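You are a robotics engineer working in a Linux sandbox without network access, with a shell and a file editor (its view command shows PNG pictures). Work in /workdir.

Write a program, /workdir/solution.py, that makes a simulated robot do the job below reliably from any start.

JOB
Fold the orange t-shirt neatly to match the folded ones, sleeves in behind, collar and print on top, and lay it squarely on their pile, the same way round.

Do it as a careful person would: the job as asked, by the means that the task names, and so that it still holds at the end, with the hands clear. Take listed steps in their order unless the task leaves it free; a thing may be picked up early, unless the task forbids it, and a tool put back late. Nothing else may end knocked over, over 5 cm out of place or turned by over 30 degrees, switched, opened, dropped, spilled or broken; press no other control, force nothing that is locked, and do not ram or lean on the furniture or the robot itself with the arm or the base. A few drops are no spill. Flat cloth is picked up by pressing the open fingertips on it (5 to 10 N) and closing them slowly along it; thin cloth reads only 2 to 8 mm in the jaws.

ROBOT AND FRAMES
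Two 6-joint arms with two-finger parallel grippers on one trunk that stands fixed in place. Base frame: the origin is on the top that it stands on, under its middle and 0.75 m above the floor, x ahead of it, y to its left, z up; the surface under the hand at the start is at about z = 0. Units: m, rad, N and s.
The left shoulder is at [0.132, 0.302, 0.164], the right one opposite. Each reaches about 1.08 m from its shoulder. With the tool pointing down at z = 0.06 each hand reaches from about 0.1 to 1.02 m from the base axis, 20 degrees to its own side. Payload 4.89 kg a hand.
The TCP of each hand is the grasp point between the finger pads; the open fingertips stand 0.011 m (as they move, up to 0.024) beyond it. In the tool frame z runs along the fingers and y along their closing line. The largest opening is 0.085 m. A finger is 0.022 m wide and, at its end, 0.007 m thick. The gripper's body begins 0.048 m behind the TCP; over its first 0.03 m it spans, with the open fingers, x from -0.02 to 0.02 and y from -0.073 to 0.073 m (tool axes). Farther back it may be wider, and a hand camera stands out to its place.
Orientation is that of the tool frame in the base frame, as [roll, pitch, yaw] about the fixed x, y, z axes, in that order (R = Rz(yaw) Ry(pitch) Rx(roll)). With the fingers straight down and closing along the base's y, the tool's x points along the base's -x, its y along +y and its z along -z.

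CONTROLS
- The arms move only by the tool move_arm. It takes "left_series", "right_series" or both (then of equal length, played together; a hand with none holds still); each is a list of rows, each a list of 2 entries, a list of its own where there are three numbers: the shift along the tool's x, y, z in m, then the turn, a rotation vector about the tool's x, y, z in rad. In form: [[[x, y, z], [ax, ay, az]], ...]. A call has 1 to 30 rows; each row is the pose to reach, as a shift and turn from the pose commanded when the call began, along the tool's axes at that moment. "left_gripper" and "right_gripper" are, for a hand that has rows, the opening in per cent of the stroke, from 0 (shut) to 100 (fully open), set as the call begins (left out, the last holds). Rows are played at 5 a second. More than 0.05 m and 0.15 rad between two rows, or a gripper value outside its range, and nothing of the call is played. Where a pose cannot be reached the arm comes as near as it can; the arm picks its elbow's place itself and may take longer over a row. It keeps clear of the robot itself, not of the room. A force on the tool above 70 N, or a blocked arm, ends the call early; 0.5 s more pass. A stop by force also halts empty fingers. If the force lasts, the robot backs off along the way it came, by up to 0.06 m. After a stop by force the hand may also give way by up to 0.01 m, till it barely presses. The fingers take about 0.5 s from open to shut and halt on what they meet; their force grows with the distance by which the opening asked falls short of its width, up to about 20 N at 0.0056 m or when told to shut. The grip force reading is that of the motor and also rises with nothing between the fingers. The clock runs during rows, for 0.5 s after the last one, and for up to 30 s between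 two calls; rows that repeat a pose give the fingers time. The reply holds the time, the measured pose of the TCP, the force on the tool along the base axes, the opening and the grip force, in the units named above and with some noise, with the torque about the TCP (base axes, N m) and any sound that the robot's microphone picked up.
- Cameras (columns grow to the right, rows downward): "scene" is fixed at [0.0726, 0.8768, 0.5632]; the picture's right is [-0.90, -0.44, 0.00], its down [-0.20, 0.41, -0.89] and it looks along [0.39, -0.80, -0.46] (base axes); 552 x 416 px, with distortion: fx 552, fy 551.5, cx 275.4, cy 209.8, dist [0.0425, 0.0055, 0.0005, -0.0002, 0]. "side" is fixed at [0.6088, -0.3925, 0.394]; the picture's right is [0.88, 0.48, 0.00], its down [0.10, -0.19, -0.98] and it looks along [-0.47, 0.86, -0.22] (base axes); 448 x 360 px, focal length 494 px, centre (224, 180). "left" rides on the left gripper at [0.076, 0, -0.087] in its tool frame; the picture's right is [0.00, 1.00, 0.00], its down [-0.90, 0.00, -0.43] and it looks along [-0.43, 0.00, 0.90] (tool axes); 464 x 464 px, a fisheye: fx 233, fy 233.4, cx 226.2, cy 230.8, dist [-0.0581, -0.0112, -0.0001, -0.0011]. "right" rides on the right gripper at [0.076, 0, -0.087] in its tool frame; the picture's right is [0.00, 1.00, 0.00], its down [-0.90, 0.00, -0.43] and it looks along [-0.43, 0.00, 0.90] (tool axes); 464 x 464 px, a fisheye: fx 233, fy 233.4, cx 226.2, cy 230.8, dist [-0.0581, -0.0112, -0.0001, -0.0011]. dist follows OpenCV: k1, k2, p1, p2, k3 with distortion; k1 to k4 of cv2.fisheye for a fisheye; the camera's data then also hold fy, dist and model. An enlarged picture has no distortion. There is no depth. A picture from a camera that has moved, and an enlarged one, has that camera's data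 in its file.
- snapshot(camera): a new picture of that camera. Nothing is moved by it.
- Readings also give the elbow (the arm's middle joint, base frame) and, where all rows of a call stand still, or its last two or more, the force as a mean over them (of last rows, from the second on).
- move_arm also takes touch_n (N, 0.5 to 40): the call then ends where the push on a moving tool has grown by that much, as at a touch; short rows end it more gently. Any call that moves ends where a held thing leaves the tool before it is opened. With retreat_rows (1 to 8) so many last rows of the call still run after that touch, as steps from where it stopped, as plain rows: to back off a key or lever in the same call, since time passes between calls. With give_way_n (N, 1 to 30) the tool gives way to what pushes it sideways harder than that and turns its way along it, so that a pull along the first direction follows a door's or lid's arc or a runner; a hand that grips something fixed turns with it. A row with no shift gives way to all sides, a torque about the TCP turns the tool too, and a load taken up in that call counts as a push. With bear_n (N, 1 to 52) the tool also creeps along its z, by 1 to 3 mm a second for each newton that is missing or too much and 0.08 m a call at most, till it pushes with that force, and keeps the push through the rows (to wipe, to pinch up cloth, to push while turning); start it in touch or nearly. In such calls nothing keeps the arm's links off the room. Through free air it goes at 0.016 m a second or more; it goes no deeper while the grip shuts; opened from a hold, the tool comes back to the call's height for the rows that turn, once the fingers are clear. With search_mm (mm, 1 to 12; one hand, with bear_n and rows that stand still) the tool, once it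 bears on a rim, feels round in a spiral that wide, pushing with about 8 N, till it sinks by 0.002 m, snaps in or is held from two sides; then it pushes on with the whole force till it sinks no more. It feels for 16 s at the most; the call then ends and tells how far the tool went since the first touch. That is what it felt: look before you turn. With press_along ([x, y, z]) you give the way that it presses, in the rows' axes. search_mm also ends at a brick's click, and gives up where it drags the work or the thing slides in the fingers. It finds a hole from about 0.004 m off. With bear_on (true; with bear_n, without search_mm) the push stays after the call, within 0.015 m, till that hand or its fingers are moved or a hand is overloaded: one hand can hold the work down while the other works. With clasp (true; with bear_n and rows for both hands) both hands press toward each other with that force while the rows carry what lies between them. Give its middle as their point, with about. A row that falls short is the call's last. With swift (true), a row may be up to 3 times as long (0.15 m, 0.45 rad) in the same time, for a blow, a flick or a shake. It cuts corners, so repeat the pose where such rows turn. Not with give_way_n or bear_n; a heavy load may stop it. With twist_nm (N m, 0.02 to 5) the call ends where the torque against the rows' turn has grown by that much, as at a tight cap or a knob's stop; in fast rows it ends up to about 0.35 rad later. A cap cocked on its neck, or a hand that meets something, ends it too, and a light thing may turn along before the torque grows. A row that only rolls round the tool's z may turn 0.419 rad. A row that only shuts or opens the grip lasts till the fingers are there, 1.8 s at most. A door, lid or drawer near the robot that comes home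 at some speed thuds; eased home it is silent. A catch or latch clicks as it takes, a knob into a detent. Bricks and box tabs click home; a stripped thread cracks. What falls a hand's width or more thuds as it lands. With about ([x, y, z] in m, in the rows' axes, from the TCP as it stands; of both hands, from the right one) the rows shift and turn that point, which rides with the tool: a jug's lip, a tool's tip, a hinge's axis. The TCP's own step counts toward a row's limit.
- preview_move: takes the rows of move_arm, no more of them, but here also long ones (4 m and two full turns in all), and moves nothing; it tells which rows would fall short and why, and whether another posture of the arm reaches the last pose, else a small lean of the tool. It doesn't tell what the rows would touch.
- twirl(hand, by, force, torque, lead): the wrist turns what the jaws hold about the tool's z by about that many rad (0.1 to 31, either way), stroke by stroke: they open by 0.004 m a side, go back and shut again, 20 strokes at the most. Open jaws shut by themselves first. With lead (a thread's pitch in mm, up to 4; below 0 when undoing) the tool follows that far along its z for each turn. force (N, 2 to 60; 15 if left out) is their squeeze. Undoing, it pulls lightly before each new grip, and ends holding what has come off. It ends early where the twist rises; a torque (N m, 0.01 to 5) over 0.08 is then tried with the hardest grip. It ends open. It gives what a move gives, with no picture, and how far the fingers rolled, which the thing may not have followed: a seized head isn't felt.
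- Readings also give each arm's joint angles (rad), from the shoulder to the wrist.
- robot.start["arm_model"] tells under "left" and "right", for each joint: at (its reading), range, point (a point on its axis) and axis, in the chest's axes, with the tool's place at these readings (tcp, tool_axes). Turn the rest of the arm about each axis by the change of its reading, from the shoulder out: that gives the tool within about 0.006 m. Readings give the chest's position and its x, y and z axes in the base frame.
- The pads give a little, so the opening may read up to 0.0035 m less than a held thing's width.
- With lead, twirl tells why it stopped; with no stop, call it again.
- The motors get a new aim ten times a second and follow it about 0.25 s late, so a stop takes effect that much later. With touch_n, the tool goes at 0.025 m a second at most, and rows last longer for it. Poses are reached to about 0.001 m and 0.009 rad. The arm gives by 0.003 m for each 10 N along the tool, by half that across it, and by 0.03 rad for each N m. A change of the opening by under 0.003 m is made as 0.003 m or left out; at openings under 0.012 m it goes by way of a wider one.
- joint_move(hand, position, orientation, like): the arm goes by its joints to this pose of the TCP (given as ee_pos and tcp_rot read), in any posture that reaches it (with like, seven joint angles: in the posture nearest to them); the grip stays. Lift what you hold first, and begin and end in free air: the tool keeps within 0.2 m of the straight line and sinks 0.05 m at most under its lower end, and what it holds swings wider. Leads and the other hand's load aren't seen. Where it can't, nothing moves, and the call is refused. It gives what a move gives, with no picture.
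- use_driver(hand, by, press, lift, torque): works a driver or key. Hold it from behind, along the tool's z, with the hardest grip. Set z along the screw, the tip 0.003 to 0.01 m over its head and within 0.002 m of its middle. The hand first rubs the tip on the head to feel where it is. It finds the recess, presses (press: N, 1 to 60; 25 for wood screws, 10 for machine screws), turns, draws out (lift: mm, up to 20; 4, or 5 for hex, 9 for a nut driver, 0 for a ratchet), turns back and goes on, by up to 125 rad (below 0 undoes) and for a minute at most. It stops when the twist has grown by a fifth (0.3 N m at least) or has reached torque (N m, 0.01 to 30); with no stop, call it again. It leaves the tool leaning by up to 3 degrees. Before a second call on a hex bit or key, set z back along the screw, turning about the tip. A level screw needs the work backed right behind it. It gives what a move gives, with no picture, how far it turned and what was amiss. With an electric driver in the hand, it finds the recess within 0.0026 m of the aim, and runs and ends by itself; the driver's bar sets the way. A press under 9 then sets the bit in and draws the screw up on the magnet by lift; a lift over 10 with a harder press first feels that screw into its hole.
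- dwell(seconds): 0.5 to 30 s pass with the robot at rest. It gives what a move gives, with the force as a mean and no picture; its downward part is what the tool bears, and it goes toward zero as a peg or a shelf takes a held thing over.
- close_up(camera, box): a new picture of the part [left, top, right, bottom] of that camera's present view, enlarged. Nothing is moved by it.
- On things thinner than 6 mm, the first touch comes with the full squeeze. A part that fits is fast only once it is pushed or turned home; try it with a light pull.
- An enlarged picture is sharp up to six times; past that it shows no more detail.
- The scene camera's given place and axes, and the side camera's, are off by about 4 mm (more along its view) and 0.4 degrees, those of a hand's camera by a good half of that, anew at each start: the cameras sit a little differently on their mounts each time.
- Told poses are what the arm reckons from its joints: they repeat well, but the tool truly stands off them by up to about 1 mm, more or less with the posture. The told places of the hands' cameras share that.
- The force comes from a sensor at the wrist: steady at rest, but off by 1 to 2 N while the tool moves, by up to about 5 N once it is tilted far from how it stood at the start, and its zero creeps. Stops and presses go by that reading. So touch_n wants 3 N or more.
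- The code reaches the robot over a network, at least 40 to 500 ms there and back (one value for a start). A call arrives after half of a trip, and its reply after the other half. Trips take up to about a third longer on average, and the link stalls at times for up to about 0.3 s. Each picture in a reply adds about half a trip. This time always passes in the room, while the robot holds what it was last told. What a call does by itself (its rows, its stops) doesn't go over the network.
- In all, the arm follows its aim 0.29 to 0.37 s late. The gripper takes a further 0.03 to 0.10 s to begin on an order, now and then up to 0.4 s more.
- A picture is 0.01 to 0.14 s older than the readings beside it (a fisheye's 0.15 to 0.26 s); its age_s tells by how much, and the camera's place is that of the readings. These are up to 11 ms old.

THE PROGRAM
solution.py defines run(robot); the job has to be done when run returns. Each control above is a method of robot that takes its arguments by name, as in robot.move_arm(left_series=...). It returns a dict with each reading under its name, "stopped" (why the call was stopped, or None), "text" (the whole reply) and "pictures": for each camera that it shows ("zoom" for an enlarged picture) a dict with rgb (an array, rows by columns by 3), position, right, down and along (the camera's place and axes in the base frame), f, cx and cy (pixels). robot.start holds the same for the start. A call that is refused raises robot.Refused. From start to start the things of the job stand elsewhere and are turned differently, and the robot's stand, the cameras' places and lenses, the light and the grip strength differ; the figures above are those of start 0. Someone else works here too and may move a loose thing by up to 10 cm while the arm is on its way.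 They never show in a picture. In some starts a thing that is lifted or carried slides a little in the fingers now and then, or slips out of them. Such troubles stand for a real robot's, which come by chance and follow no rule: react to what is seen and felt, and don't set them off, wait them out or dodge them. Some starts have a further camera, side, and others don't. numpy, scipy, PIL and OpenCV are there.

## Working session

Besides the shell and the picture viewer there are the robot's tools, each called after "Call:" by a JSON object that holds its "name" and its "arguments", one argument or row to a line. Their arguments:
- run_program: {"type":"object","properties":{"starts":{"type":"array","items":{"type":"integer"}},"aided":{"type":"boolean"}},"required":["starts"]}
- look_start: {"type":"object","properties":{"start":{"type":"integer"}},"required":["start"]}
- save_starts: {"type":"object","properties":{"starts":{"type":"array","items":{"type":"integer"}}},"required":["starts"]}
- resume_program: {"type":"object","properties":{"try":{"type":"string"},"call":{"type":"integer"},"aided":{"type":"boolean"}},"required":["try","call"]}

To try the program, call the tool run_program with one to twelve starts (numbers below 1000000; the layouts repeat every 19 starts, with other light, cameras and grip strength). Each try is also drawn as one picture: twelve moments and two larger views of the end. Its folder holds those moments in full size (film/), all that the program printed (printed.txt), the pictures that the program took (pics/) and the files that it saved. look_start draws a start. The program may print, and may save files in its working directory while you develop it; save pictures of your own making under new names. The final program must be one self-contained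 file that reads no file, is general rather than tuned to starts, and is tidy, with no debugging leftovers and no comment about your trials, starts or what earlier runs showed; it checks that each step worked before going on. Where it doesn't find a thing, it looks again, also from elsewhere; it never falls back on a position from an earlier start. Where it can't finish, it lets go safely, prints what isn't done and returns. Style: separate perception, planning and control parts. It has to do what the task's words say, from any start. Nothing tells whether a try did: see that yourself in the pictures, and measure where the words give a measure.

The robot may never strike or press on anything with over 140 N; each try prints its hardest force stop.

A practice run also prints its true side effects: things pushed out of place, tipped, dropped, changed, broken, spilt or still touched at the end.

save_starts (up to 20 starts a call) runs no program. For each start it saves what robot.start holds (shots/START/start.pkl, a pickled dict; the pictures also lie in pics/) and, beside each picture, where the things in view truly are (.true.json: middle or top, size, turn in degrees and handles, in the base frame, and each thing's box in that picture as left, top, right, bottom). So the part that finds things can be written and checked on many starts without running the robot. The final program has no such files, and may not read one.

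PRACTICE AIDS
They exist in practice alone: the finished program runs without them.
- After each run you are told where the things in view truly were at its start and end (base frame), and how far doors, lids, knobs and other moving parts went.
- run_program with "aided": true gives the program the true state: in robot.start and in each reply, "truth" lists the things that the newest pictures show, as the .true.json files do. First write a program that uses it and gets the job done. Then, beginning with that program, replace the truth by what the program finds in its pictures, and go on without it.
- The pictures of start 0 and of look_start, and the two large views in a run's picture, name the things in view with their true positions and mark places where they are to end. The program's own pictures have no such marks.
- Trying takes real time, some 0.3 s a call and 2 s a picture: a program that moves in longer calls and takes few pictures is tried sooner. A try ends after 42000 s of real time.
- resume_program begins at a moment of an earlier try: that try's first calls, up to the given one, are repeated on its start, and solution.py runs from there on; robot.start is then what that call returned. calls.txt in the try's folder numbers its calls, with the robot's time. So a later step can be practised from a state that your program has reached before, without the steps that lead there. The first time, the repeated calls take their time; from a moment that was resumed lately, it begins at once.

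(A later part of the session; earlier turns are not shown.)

```bash
cd /workdir; sed -n 1,620p solution.py
```

```text
"""Fold the orange t-shirt like the folded ones and lay it on their pile.

The shirt is drawn out of its heap, spread face down in a free lane of the table, and folded in from both sides
and then in half. The packet is drawn by its fold onto the pile, steered into line on the way, smoothed, and tucked
in where it hangs over. Every step starts from a new picture, which also checks the step before.

A hand's pose is (x, y, z, yaw, lean x, lean y). At yaw 0 the fingers close along y and the camera rides on
the -x side. The lean is how far the wrist is tipped away from above the fingertips, in rad.
"""

import contextlib
import enum
import itertools
from dataclasses import dataclass

import cv2
import numpy as np
from scipy import ndimage, optimize
from scipy.spatial.transform import Rotation


class Trouble(Exception):
    """A step did not work out; the message says what is amiss."""


class Missed(Trouble):
    """The cloth was not there to be taken where it had been seen, and nothing was done with it."""


# ======================================================================================================
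# Geometry of the robot and the shirt
# ======================================================================================================

UP = np.array([0.0, 0.0, 1.0])
FINGERS_DOWN = np.diag([-1.0, 1.0, -1.0])
QUARTER = np.pi / 2

HANDS = ("left", "right")
OTHER = {"left": "right", "right": "left"}
SIDE = {"left": 1.0, "right": -1.0}
SHOULDER = {hand: np.array([0.06, 0.42 * SIDE[hand], 0.164]) for hand in HANDS}
UPPER_ARM, FOREARM, WRIST_OFFSET, WRIST_LINK, TOOL_LENGTH = 0.425, 0.392, 0.134, 0.1, 0.242
STROKE, CLOSED_TIPS = 0.085, 0.024
CAMERA_PLACE = np.array([0.076, 0.0, -0.087])
CAMERA_AXIS = np.array([-0.43, 0.0, 0.903])

# The balls that stand for each link, from the arm's foot to its wrist: their number and their radius, and
# the berth that the robot keeps between them and its other parts.
LINK_BALLS = (3, 4, 9, 4, 9, 4, 3, 4)
LINK_RADII = np.repeat((0.072, 0.06, 0.052, 0.06, 0.042, 0.042, 0.042, 0.042), LINK_BALLS)
LINK_BERTHS = np.repeat((0.02, 0.024, 0.02, 0.008, 0.02, 0.03, 0.006, 0.003), (3, 4, 13, 6, 1, 2, 4, 7))
# Balls for the gripper and its camera: x, y, z in the tool frame, how y follows the opening, and radius.
GRIPPER = np.array(
    [[0.0, side * y, z, side * follow, radius] for side in (-1, 1) for y, z, follow, radius in
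     ((0.004, 0.006, 0.5, 0.014), (0.006, -0.014, 0.5, 0.016), (0.016, -0.04, 0.43, 0.019),
      (0.036, -0.066, 0.17, 0.022), (0.015, -0.08, 0.0, 0.03))]
    + [[0.04, 0.0, -0.11, 0.0, 0.022], [0.078, 0.0, -0.097, 0.0, 0.026]])
BALL_RADII = np.append(LINK_RADII, GRIPPER[:, 4])
BERTH_RADII = np.append(LINK_RADII + LINK_BERTHS, GRIPPER[:, 4])
FOOT_BALLS, NEAR_BALLS, ARM_BALLS, WRIST_BALLS = slice(0, 3), slice(0, 16), slice(7, None), slice(29, None)

# The post between the arms, its foot and its bracket, as capsules: two ends and a radius.
POST = (((-0.007, 0.0, 0.1), (-0.217, 0.0, 1.0), 0.018),
        ((0.0, 0.0, 0.0), (0.0, 0.0, 0.025), 0.052),
        ((0.052, 0.0, 0.095), (-0.03, 0.0, 0.095), 0.028),
        ((-0.06, 0.0, 0.1), (-0.068, 0.0, 0.1), 0.034))

# The window stands this far beyond the table's edge, and its handle within these heights.
WINDOW_SETBACK, HANDLE_SETBACK, HANDLE_HEIGHTS = 0.125, 0.072, (0.29, 0.46)

# Half of the flat shirt's outline without the sleeves: along from the hem, and across from the middle.
HEM_HALF, BODY_LENGTH, ARMPIT = 0.155, 0.435, 0.255
BODY_SIDE = ((0.0, HEM_HALF), (ARMPIT, 0.16))
SHOULDER_LINE = ((0.435, 0.055), (0.403, 0.125))
SLEEVE_MIDDLE, SLEEVE_END = 0.315, 0.215
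FOLD_LINE, SHOULDER_PINCH, HEAP_SPAN = 0.092, 0.075, 0.26
PRINT_MIDDLE, PRINT_SIZE, PACKET_SIZE = (0.285, 0.0), np.array([0.14, 0.09]), (0.215, 0.18)
COLLAR_TIPS, PILE_TOP = 0.012, 0.042
# Heights at which the outlines show.
FLAT_LEVEL, PACKET_LEVEL, PILE_LEVEL, STACKED_LEVEL = 0.004, 0.012, 0.032, 0.05


def unit(angle):
    return np.stack([np.cos(angle), np.sin(angle)], axis=-1)


def heading(vector):
    return np.arctan2(vector[..., 1], vector[..., 0])


def length(vector):
    return np.linalg.norm(vector, axis=-1)


def wrap(angle):
    return (angle + np.pi) % (2 * np.pi) - np.pi


def turned(points, angle):
    points = np.asarray(points, float)
    return points[..., :1] * unit(angle) + points[..., 1:] * unit(angle + QUARTER)


def shortfall(value, wanted):
    return np.maximum(wanted - value, 0.0)


@dataclass
class Frame:
    """A place and a direction on the table; its coordinates run along that direction and to its left."""

    origin: np.ndarray
    angle: float

    def to_base(self, local):
        return self.origin + turned(local, self.angle)

    def to_local(self, points):
        return turned(points - self.origin, -self.angle)

    def pose(self, along, across, z, yaw=0.0, lean=(0.0, 0.0)):
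        return np.array([*self.to_base((along, across)), z, self.angle + yaw, *turned(lean, self.angle)])


@dataclass
class Packet:
    """A folded shirt: its frame lies in its middle and points to its collar."""

    frame: Frame
    size: np.ndarray

    def corners(self, grow=0.0):
        return self.frame.to_base(np.array([(1, 1), (-1, 1), (-1, -1), (1, -1)]) * (self.size / 2 + grow))


def tool_axes(poses):
    """Rotation matrices of the tool for poses of any leading shape."""
    flat = poses.reshape(-1, 6)
    zero = np.zeros(len(flat))
    lean = Rotation.from_rotvec(np.stack([-flat[:, 5], flat[:, 4], zero], axis=-1))
    yaw = Rotation.from_rotvec(np.stack([zero, zero, flat[:, 3]], axis=-1))
    return ((lean * yaw).as_matrix() @ FINGERS_DOWN).reshape(poses.shape[:-1] + (3, 3))


def fingertip_reach(opening, lean):
    """How far the lowest edge of the fingertips lies under the TCP."""
    beyond = np.sqrt(0.057 ** 2 - (opening / 2 - 0.005) ** 2) - 0.033
    return beyond * np.cos(lean) + 0.011 * np.sin(lean)


def swing_to(hand, places):
    """The direction from a shoulder to these places. An arm gets behind itself by way of the robot's middle."""
    middle = -SIDE[hand] * QUARTER / 2
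    return middle + wrap(heading(places[..., :2] - SHOULDER[hand][:2]) - middle)


def arm_balls(hand, poses, opening=0.045):
    """Centres of the balls that stand for an arm at these poses, and how far it is from its joints' limits."""
    side, shoulder = SIDE[hand], SHOULDER[hand]
    tcp, axes = poses[..., :3], tool_axes(poses)
    fingers = axes[..., 2]
    wrist = tcp - TOOL_LENGTH * fingers
    span = length((wrist - shoulder)[..., :2])
    swing = swing_to(hand, wrist) + side * np.arcsin(WRIST_OFFSET / np.maximum(span, WRIST_OFFSET))
    out = np.stack([np.cos(swing), np.sin(swing), 0 * swing], axis=-1)
    inward = side * np.cross(out, UP)

    def raised(angle):
        return np.cos(angle)[..., None] * out + np.sin(angle)[..., None] * UP

    knuckle = wrist - WRIST_LINK * raised(np.arctan2((fingers * out).sum(-1), -fingers[..., 2]))
    ahead, above = ((knuckle - shoulder) * out).sum(-1), knuckle[..., 2] - shoulder[2]
    reach = np.hypot(ahead, above)
    bend = np.clip((UPPER_ARM ** 2 + reach ** 2 - FOREARM ** 2) / (2 * UPPER_ARM * reach), -1, 1)
    elbow = shoulder + UPPER_ARM * raised(np.arctan2(above, ahead) + np.arccos(bend))
    forearm_end, shoulder = knuckle - WRIST_OFFSET * inward, shoulder + 0 * out
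    ends = ((shoulder - 0.13 * UP, shoulder + 0.01 * UP), (shoulder, shoulder + 0.15 * inward),
            (shoulder + 0.138 * inward, elbow + 0.138 * inward), (elbow + 0.15 * inward, elbow),
            (elbow + 0.007 * inward, forearm_end + 0.007 * inward), (forearm_end - 0.01 * inward, knuckle),
            (1.15 * knuckle - 0.15 * wrist, wrist), (wrist - 0.015 * fingers, tcp - 0.11 * fingers))
    links = [np.linspace(first, last, count, axis=-2) for (first, last), count in zip(ends, LINK_BALLS)]
    gripper = GRIPPER[:, :3] + opening * np.outer(GRIPPER[:, 3], (0, 1, 0))
    gripper = tcp[..., None, :] + gripper @ np.swapaxes(axes, -1, -2)
    roll = np.abs(swing - poses[..., 3])
    slack = np.min([0.83 - reach, reach - 0.11, span - 0.13, 0.15 * (3.05 - roll)], axis=0)
    return np.concatenate(links + [gripper], axis=-2), slack


def post_gap(points):
    gaps = []
    for first, last, radius in POST:
        axis, offset = np.subtract(last, first), points - first
        along = np.clip(offset @ axis / (axis @ axis), 0, 1)
        gaps.append(length(offset - along[..., None] * axis) - radius)
    return np.min(gaps, axis=0)


def ball_gap(centres, radii, other_centres, other_radii):
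    """The least gap between two sets of balls."""
    a, b = centres.astype(np.float32), other_centres.astype(np.float32)
    squares = (a * a).sum(-1)[..., None] + (b * b).sum(-1)[..., None, :] - 2 * a @ np.swapaxes(b, -1, -2)
    return (np.sqrt(np.maximum(squares, 0)) - (radii[:, None] + other_radii).astype(np.float32)).min(axis=(-1, -2))


# ======================================================================================================
# Perception
# ======================================================================================================

CELL, MAP_CORNER, MAP_CELLS = 0.002, np.array([-0.55, -0.6]), 700
MAP = MAP_CORNER + CELL * np.dstack(np.meshgrid(np.arange(MAP_CELLS), np.arange(MAP_CELLS)))
FIELD_OF_VIEW = 1.03
FLAT, NEARLY_FLAT = 0.028, 0.05
POST_BALLS = np.concatenate([np.linspace((*first, radius), (*last, radius), count)
                             for (first, last, radius), count in zip(POST, (50, 1, 5, 1))])


def sample(image, points):
    """The values of a map at these places."""
    cells = (points - MAP_CORNER) / CELL
    return ndimage.map_coordinates(image, [cells[..., 1], cells[..., 0]], order=1, mode="nearest")


def morph(mask, operation, radius):
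    kernel = cv2.getStructuringElement(cv2.MORPH_ELLIPSE, (2 * round(radius / CELL) + 1,) * 2)
    return cv2.morphologyEx(mask.astype(np.uint8), operation, kernel).astype(bool)


def distance_from(mask):
    """A map of the distance from a region, negative inside it."""
    outside, inside = (cv2.distanceTransform(part.astype(np.uint8), cv2.DIST_L2, 5) for part in (~mask, mask))
    return CELL * np.where(mask, 0.5 - inside, outside - 0.5)


def box_distance(local, size):
    excess = np.abs(local) - size / 2
    return length(np.maximum(excess, 0)) + np.minimum(excess.max(-1), 0)


def hidden(camera, points, balls, radii):
    """Which points lie behind a ball as the camera sees them."""
    rays, offsets = points - camera[..., None, :], balls - camera[..., None, :]
    along = (rays / length(rays)[..., None]) @ np.swapaxes(offsets, -1, -2)
    tangent = (offsets ** 2).sum(-1) - radii ** 2
    return (along > np.sqrt(np.where(tangent > 0, tangent, np.inf))[..., None, :]).any(-1)


class View:
    """A hand camera's picture, redrawn from straight above as a map of a level plane."""

    def __init__(self, picture, arms, height):
        camera = np.asarray(picture["position"])
        self.camera, self.level = camera, height
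        points = np.dstack([MAP, np.full(MAP.shape[:2], height)])
        axes = np.array([picture["right"], picture["down"], picture["along"]])
        x, y, z = np.moveaxis((points - camera) @ axes.T, -1, 0)
        radius = np.hypot(x, y) + 1e-9
        angle = np.arctan2(radius, z)
        scale = angle * np.polyval([*picture["dist"][::-1], 1.0], angle ** 2) / radius
        column, row = picture["cx"] + picture["f"] * scale * x, picture["cy"] + picture["fy"] * scale * y
        rgb = cv2.GaussianBlur(picture["rgb"].astype(np.float32), (0, 0), 0.7)
        self.rgb = cv2.remap(rgb, column.astype(np.float32), row.astype(np.float32), cv2.INTER_LINEAR)
        self.redness = (self.rgb[..., 0] - self.rgb[..., 1]) / (self.rgb[..., 0] + self.rgb[..., 1] + 10)

        balls = np.concatenate([*arms, POST_BALLS[:, :3]])
        radii = 1.08 * np.concatenate([BALL_RADII, BALL_RADII, POST_BALLS[:, 3]])
        covered = hidden(camera, points[2::4, 2::4].reshape(-1, 3), balls, radii).reshape(MAP_CELLS // 4, -1)
        in_picture = (np.minimum(column, row) > 0) & (column < rgb.shape[1] - 1) & (row < rgb.shape[0] - 1)
        self.seen = (angle < FIELD_OF_VIEW) & in_picture & ~covered.repeat(4, 0).repeat(4, 1)

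    def places(self, height, points=MAP):
        """Where the things at these points of the map lie if they are at this height."""
        return self.camera[:2] + (points - self.camera[:2]) * (self.camera[2] - height) / (self.camera[2] - self.level)


class Table:
    """The table's edges, each as (outward direction, distance from the origin, whether a sill adjoins it)."""

    def __init__(self, edges):
        self.edges = edges

    def inside(self, points, sill=0.0):
        depths = [edge + sill * has_sill - points @ outward for outward, edge, has_sill in self.edges]
        return np.min(depths + [np.ones(points.shape[:-1])], axis=0)

    def window_gap(self, points):
        low, high = HANDLE_HEIGHTS
        off_handle = np.maximum(low - points[..., 2], points[..., 2] - high)
        setback = np.interp(off_handle, (0.0, 0.06), (HANDLE_SETBACK, WINDOW_SETBACK))
        gaps = [edge + setback - points[..., :2] @ outward for outward, edge, has_sill in self.edges if has_sill]
        return np.min(gaps + [np.ones(points.shape[:-1])], axis=0)


def table_direction(views):
    """The direction of the longest straight line on which the table's grey gives way to the floor's brown."""
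    places, normals = [], []
    for view in views:
        floor = cv2.GaussianBlur(np.clip(view.redness, 0.05, 0.18), (0, 0), 2.5)
        slope = np.dstack(np.gradient(floor)[::-1])
        edge = (length(slope) > 0.012) & morph(view.seen, cv2.MORPH_ERODE, 0.012)
        places.append(MAP[edge])
        normals.append(heading(slope[edge]))
    places, normals = np.concatenate(places), np.concatenate(normals)

    def support(angle):
        offsets = places[np.abs(wrap(normals - angle)) < 0.2] @ unit(angle)
        return (np.histogram(offsets, np.arange(0.0, 1.0, 0.004))[0].astype(float) ** 2).sum()

    return max(np.radians(np.arange(0, 360, 0.5)), key=support)


def find_edge(views, angle):
    """The nearest long, straight edge of the table in this direction, or None. The floor is redder than the
    table; the sill is brighter and less green, which tells its edge from that of a patch of sunlight."""
    distances, across = np.arange(0.06, 0.95, CELL), np.arange(-0.8, 0.8, 0.005)
    points = turned(np.dstack(np.meshgrid(distances, across)), angle)
    on_map = (np.abs(points - MAP.mean((0, 1))) < CELL * MAP_CELLS / 2).all(-1)
    floor, sill = False, False
    for view in views:
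        red, green, blue = np.log(cv2.GaussianBlur(view.rgb, (0, 0), 1.5) + 6).transpose(2, 0, 1)
        values = np.array([sample(image, points) for image in (view.redness, green, green - (red + blue) / 2)])
        seen = on_map & (sample(view.seen.astype(np.float32), points) > 0.99)
        usable = np.roll(seen, -4, -1) & np.roll(seen & (values[0] < 0.09), 4, -1)
< truncated lines 323-333 >
...= slice(max(first - 4, 0), first + 12)
    weight = np.maximum(support[near] - 0.5 * support[near].max(), 0)
    return unit(angle), np.average(distances[near], weights=weight), bool(sill[near].max() > floor[near].max())


def find_table(views):
    direction = table_direction(views)
    edges = [find_edge(views, direction + quarter * QUARTER) for quarter in range(4)]
    return Table([edge for edge in edges if edge is not None])


class Cloth:
    """One connected piece of orange cloth in a view, with the white print that shows on it."""

    def __init__(self, contour, pale, view):
        self.mask = cv2.fillPoly(np.zeros(pale.shape, np.uint8), [contour], 1).astype(bool)
        self.view = view
        self.outline = MAP_CORNER + CELL * contour[:, 0]
        self.centre = MAP[self.mask].mean(0)
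        self.area = self.mask.sum() * CELL ** 2
        self.span = 2 * CELL * cv2.minEnclosingCircle(contour)[1]
        self.unseen = 1 - view.seen[morph(self.mask, cv2.MORPH_DILATE, 0.006) & ~self.mask].mean()
        inner = morph(self.mask, cv2.MORPH_ERODE, 0.008)
        self.inner, self.white = MAP[inner], MAP[inner & pale & view.seen]

    def farthest(self, angle):
        return self.outline[np.argmax(self.outline @ unit(angle))]

    def surroundings(self, margin):
        return np.array([self.farthest(angle) + margin * unit(angle) for angle in np.arange(16) * np.pi / 8])


def redder_than_table(view, table):
    grey = view.redness[view.seen & (table.inside(view.places(0.0)) > 0) & (view.redness < 0.12)]
    return view.redness - (np.median(grey) if len(grey) else 0.0)


def cloth_colours(view, table):
    """Where the view shows orange cloth on the table or its sill, with its sheen, glare and lettering, and where the
    view is pale. Light bleaches the cloth, so bright places need less redness."""
    on_top, on_top_or_sill = (view.seen & (table.inside(view.places(0.0), sill) > 0.004) for sill in (0.0, 0.1))
    red, redness = view.rgb[..., 0], redder_than_table(view, table)
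    pale = redness < np.interp(red, (228, 252), (0.19, 0.07))
    bright = np.percentile(np.append(red[on_top & (redness > 0.19)], 255), 80)
    sheen = redness > np.interp(red / bright, (0.85, 1.0), (0.19, 0.09))
    orange = (sheen | ~pale) & (on_top | (on_top_or_sill & (redness > 0.14)))
    glare = ndimage.label((red > max(235, 0.96 * red.max())) & ~orange)[0]
    orange |= (glare > 0) & ~np.isin(glare, glare[distance_from(orange) > 0.06])
    lettering = morph(morph(orange, cv2.MORPH_OPEN, 0.004), cv2.MORPH_CLOSE, 0.03) & on_top & (redness > 0.09)
    return morph(morph(orange | lettering, cv2.MORPH_CLOSE, 0.008), cv2.MORPH_OPEN, 0.004), pale


def find_cloths(view, table, without=None):
    mask, pale = cloth_colours(view, table)
    if without is not None:
        for height in np.linspace(0.0, PILE_TOP, 3):
            mask &= box_distance(without.frame.to_local(view.places(height)), without.size) > 0.008
        mask = morph(mask, cv2.MORPH_OPEN, 0.006)
    contours = cv2.findContours(mask.astype(np.uint8), cv2.RETR_EXTERNAL, cv2.CHAIN_APPROX_NONE)[0]
    return [Cloth(contour, pale, view) for contour in contours if cv2.contourArea(contour) * CELL ** 2 > 0.012]


def find_clutter(views, table, cloths):
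    """A map of the red and green things on the table other than the cloths."""
    clutter = np.zeros(MAP.shape[:2], bool)
    for view in views:
        red_or_green = np.abs(redder_than_table(view, table)) > 0.1
        clutter |= red_or_green & morph(view.seen, cv2.MORPH_ERODE, 0.02) & (table.inside(MAP) > 0.03)
    for cloth in cloths:
        clutter &= distance_from(cloth.mask) > 0.04
    return clutter


def has_moved(cloth, view, table, place):
    """Whether the cloth's edge around a place is no longer where it was."""
    around = view.seen & cloth.view.seen & (length(MAP - place) < 0.07)
    changed = around & (cloth_colours(view, table)[0] != cloth.mask)
    return morph(changed, cv2.MORPH_OPEN, 0.012).any()


def fit_packet(cloth, expected=None):
    """The rectangle that a folded shirt makes, or None. Where no heading is expected, its collar is taken to
    be on the short side away from its print."""
    _, size, degrees = cv2.minAreaRect((1000 * cloth.outline).astype(np.float32))
    angles = np.radians(degrees) + QUARTER * np.arange(4)
    if len(cloth.white) * CELL ** 2 < 0.0015:
        return None
    if expected is None:
        angles, expected = angles[int(size[1] > size[0])::2], heading(cloth.centre - cloth.white.mean(0))
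    guess = [*cloth.centre, angles[np.argmax(np.cos(angles - expected))], *PACKET_SIZE]
    fit = optimize.least_squares(lambda box: box_distance(Frame(box[:2], box[2]).to_local(cloth.outline), box[3:]),
                                 guess, loss="soft_l1", f_scale=0.002)
    if np.median(np.abs(fit.fun)) > 0.004 or np.abs(fit.x[3:] - PACKET_SIZE).max() > 0.04:
        return None
    return Packet(Frame(fit.x[:2], wrap(fit.x[2])), fit.x[3:])


def find_cuff(heap):
    """The middle of a heap, and the direction in which a cuff sticks out of its bulk."""
    bulk = morph(heap.mask, cv2.MORPH_OPEN, 0.056)
    if not bulk.any():
        return heap.centre, 0.0
    middle, beyond = MAP[bulk].mean(0), np.maximum(distance_from(bulk)[heap.mask], 0)
    directions = heading(MAP[heap.mask] - middle)
    angles = np.radians(np.arange(0, 360, 2))
    weights = [beyond @ np.exp(-(wrap(directions - angle) / 0.35) ** 2) for angle in angles]
    return middle, angles[np.argmax(weights)]


def shirt_outline(folded):
    """Points on the outline of the shirt without its sleeves, with the given sides (+1, -1) folded in. While one
    side lies open, that one tells where the middle is, and the fold is left out."""
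    points = []
    for side in (1, -1):
        lines = [((0.0, 0.0), (0.0, HEM_HALF)), BODY_SIDE, SHOULDER_LINE]
        if side in folded:
            lines = [((0.0, 0.0), (0.0, FOLD_LINE - 0.015)), (SHOULDER_LINE[0], (0.425, 0.07))]
            lines += [((0.0, FOLD_LINE), (0.4, FOLD_LINE))] * (-side in folded)
        points += [np.linspace(a, b, round(length(np.subtract(b, a)) / 0.012)) * (1, side) for a, b in lines]
    return np.concatenate(points)


def fit_shirt(cloth, guess=None, folded=()):
    """The frame of the spread shirt, from its hem toward its collar, and how far the outline is off at worst."""
    distance, outline = distance_from(cloth.mask), shirt_outline(folded)
    angles = np.radians(np.arange(0, 360, 20)) if guess is None else [guess.angle]
    starts = [[*(cloth.centre - 0.225 * unit(angle)), angle] for angle in angles]
    starts += [] if guess is None else [[*guess.origin, guess.angle]]
    fits = [optimize.least_squares(lambda pose: sample(distance, Frame(pose[:2], pose[2]).to_base(outline)), start,
                                   loss="soft_l1", f_scale=0.004, x_scale=(1, 1, 5), diff_step=1e-4)
            for start in starts]
    best = min(fits, key=lambda fit: fit.cost)
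    return Frame(best.x[:2], wrap(best.x[2])), np.percentile(np.abs(best.fun), 96)


def find_lie(cloth, expected):
    """The frame of a shirt that may lie any way round, and its misfit. A rumpled shirt looks much the same from
    both ends, so the expected frame stands unless another fits well."""
    near, anywhere = fit_shirt(cloth, expected), fit_shirt(cloth)
    return anywhere if near[1] > NEARLY_FLAT or anywhere[1] < min(FLAT, near[1] - 0.002) else near


def lie_apart(frame, other):
    """How far hem or collar of a spread shirt would have to go from one frame to the other."""
    ends = ((0.0, 0.0), (BODY_LENGTH, 0.0))
    return length(frame.to_base(ends) - other.to_base(ends)).max()


def is_face_up(cloth, frame):
    on_chest = box_distance(frame.to_local(cloth.white) - PRINT_MIDDLE, PRINT_SIZE) < 0
    return on_chest.sum() * CELL ** 2 > 0.0032


def hem_corners(cloth, frame):
    """The left and the right end of the spread shirt's hem."""
    return np.array([cloth.farthest(frame.angle + np.pi - side * QUARTER / 2) for side in (1, -1)])


def find_hem(cloth):
    """The two ends of a straight edge that is as long as the hem and square to its sides, or None.
    Seen from that edge into the cloth, the left end comes first."""
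    if cloth.area < 0.068:
        return None
    run = np.concatenate([[0], np.cumsum(length(np.diff(cloth.outline, axis=0)))])
    outline = np.stack([np.interp(np.arange(0, run[-1], 0.004), run, axis) for axis in cloth.outline.T], axis=-1)
    if cv2.contourArea(outline.astype(np.float32), oriented=True) < 0:
        outline = outline[::-1]
    turn = wrap(heading(np.roll(outline, -12, 0) - outline) - heading(outline - np.roll(outline, 12, 0)))
    corners = np.flatnonzero((turn == ndimage.maximum_filter1d(turn, 25, mode="wrap")) & (turn > 0.85))
    best, least = None, 0.075
    for first, last in zip(corners, np.roll(corners, -1)):
        chord = outline[last] - outline[first]
        frame = Frame(outline[first] + chord / 2, heading(chord) + QUARTER)
        local, count = frame.to_local(np.roll(outline, -first, 0)), (last - first) % len(outline)
        sides = local.take([-15, -30, count + 15, count + 30], axis=0, mode="wrap")
        square = np.array([(0.06, 1), (0.12, 1), (0.06, -1), (0.12, -1)]) * (1, length(chord) / 2)
        bulge = np.abs(local[:count + 1, 0]).max()
        misfit = 0.6 * abs(length(chord) - 2 * HEM_HALF) + bulge + length(sides - square).mean()
        if misfit < least:
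            best, least = outline[[first, last]], misfit
    return best


def side_edges(cloth, frame, side):
    """The hem's corner and the sleeve's end on one side of the spread shirt, in its frame."""
    outline = frame.to_local(cloth.outline)
    corner = outline[np.argmax(outline @ (-1, side))] + (0.012, 0.0)
    off_sleeve = np.abs(outline[:, 0] - SLEEVE_MIDDLE)
    sleeve = outline[off_sleeve < off_sleeve.min() + 0.025]
    return [corner, sleeve[np.argmax(side * sleeve[:, 1])]]


def overhangs(cloth, frame, side):
    """Where cloth sticks out beyond the fold line of one side: at most one place on each half, in its frame."""
    outline = frame.to_local(cloth.outline)
    beyond = outline[(side * outline[:, 1] > FOLD_LINE + 0.018) & (outline[:, 0] < 0.38)]
    if not len(beyond):
        return []
    farthest = beyond[np.argmax(side * beyond[:, 1])]
    others = beyond[np.abs(beyond[:, 0] - farthest[0]) > 0.2]
    return [farthest] + ([others[np.argmax(side * others[:, 1])]] if len(others) else [])


def shoulder_edges(cloth, frame):
    """The upper edge of the narrow-folded shirt on both sides of its collar, in its frame."""
    outline = frame.to_local(cloth.outline)
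    return [(outline[np.abs(outline[:, 1] - across) < 0.004, 0].max(initial=0.38), across)
            for across in (SHOULDER_PINCH, -SHOULDER_PINCH)]


def collar_end(cloth, frame):
    """How far the collar of the narrow-folded shirt reaches from the hem."""
    outline = frame.to_local(cloth.outline)
    return min(outline[np.abs(outline[:, 1]) < 0.07, 0].max(initial=BODY_LENGTH - 0.025), BODY_LENGTH + 0.015)


def tail_offset(view, table, pile):
    """How far the end of a packet that is being drawn over the pile's collar lies to the left of the pile's middle
    line. It goes by the side nearer to the camera, unless that is hidden, and is zero where neither side shows."""
    cloths = find_cloths(view, table)
    if not cloths:
        return 0.0
    outline = pile.frame.to_local(min(cloths, key=lambda cloth: length(cloth.centre - pile.frame.origin)).outline)
    tail = outline[(outline[:, 0] > max(outline[:, 0].max() - 0.06, pile.size[0] / 2 + 0.03))]
    near = np.sign(pile.frame.to_local(view.camera[:2])[1])
    for side in (near, -near) if len(tail) > 40 else ():
        edge = tail[side * tail[:, 1] > (side * tail[:, 1]).max() - 0.012]
        if sample(view.seen.astype(np.float32), pile.frame.to_base(edge + (0.0, 0.008 * side))).mean() > 0.7:
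            return np.median(edge[:, 1]) - side * (PACKET_SIZE[1] / 2 - 0.002)
    return 0.0


def by_its_collar(stack, packet, pile):
    """The packet, shifted lengthwise to where its collar shows, as the rest of it doesn't stand out from the pile.
    Where it hangs down from the pile, that takes up some of its length."""
    collar = stack.farthest(packet.frame.angle)
    hanging = np.interp(box_distance(pile.frame.to_local(collar), pile.size), (0.035, 0.08), (0.0, 1.0))
    end = packet.frame.to_local(stack.view.places(STACKED_LEVEL - hanging * PILE_TOP, collar))[0] - COLLAR_TIPS
    middle = packet.frame.to_base((end + 0.8 * hanging * PILE_TOP - packet.size[0] / 2, 0.0))
    return Packet(Frame(middle, packet.frame.angle), packet.size)


def worst_overhang(stack, pile):
    """How far cloth hangs over the pile at most, where, and which of its sides, counted from the collar."""
    sides = unit(QUARTER * np.arange(4))
    edges = np.abs(sides) @ pile.size / 2 + (COLLAR_TIPS, 0, 0, 0)
    beyond = np.min([pile.frame.to_local(stack.view.places(height, stack.outline)) @ sides.T - edges
                     for height in (0.0, STACKED_LEVEL)], axis=0)
    point, side = np.unravel_index(np.argmax(beyond), beyond.shape)
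    return beyond[point, side], stack.outline[point], side


# ======================================================================================================
# Planning
# ======================================================================================================

LEAST_GAP, WANTED_GAP, CRAMPED = 0.006, 0.04, 8.0
ROW_SHIFT, ROW_TURN = 0.046, 0.145
PINCH_HEIGHT, TRAVEL_HEIGHT, CLEAR_HEIGHT, STANDBY_HEIGHT = 0.026, 0.115, 0.18, 0.42
LEANS = 0.1 * np.array([pair for pair in itertools.product(range(-5, 6), repeat=2) if np.hypot(*pair) < 5.2])
TRAILER, HANDOVER, TOW_HEIGHT, CROSSING_HEIGHT = 0.155, 0.33, 0.045, 0.14
STEERING_MARKS, TAIL_LEVER = (0.17, 0.105), 0.098
EDGE_BITE, SMOOTHING_OPENING, TUCKING_OPENING = 0.011, 0.05, 0.06


@dataclass
class Room:
    """The table, the pile and a map of the distance from other things."""

    table: Table
    pile: Packet
    clutter: np.ndarray

    def free(self, points):
        """How far these places on the table are from the robot's feet and from other things."""
        post = [post_gap(np.insert(points, 2, z, axis=-1)) for z in (0.0, 0.095)]
        feet = [length(points - SHOULDER[hand][:2]) - BALL_RADII[0] for hand in HANDS]
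        return np.min(post + feet + [sample(self.clutter, points)], axis=0)

    def off_pile(self, points):
        return box_distance(self.pile.frame.to_local(points), self.pile.size)

    def pinchable(self, place, others, berth=0.0):
        """This place, or else the nearest of the others at which the fingers keep off the sill and the pile, and
        the given berth from everything else."""
        places = np.vstack([place, others])
        barred = (self.table.inside(places) < 0.016) | (self.off_pile(places) < 0.05) | (self.free(places) < berth)
        return places[np.argmin(length(places - place) + barred)]
```

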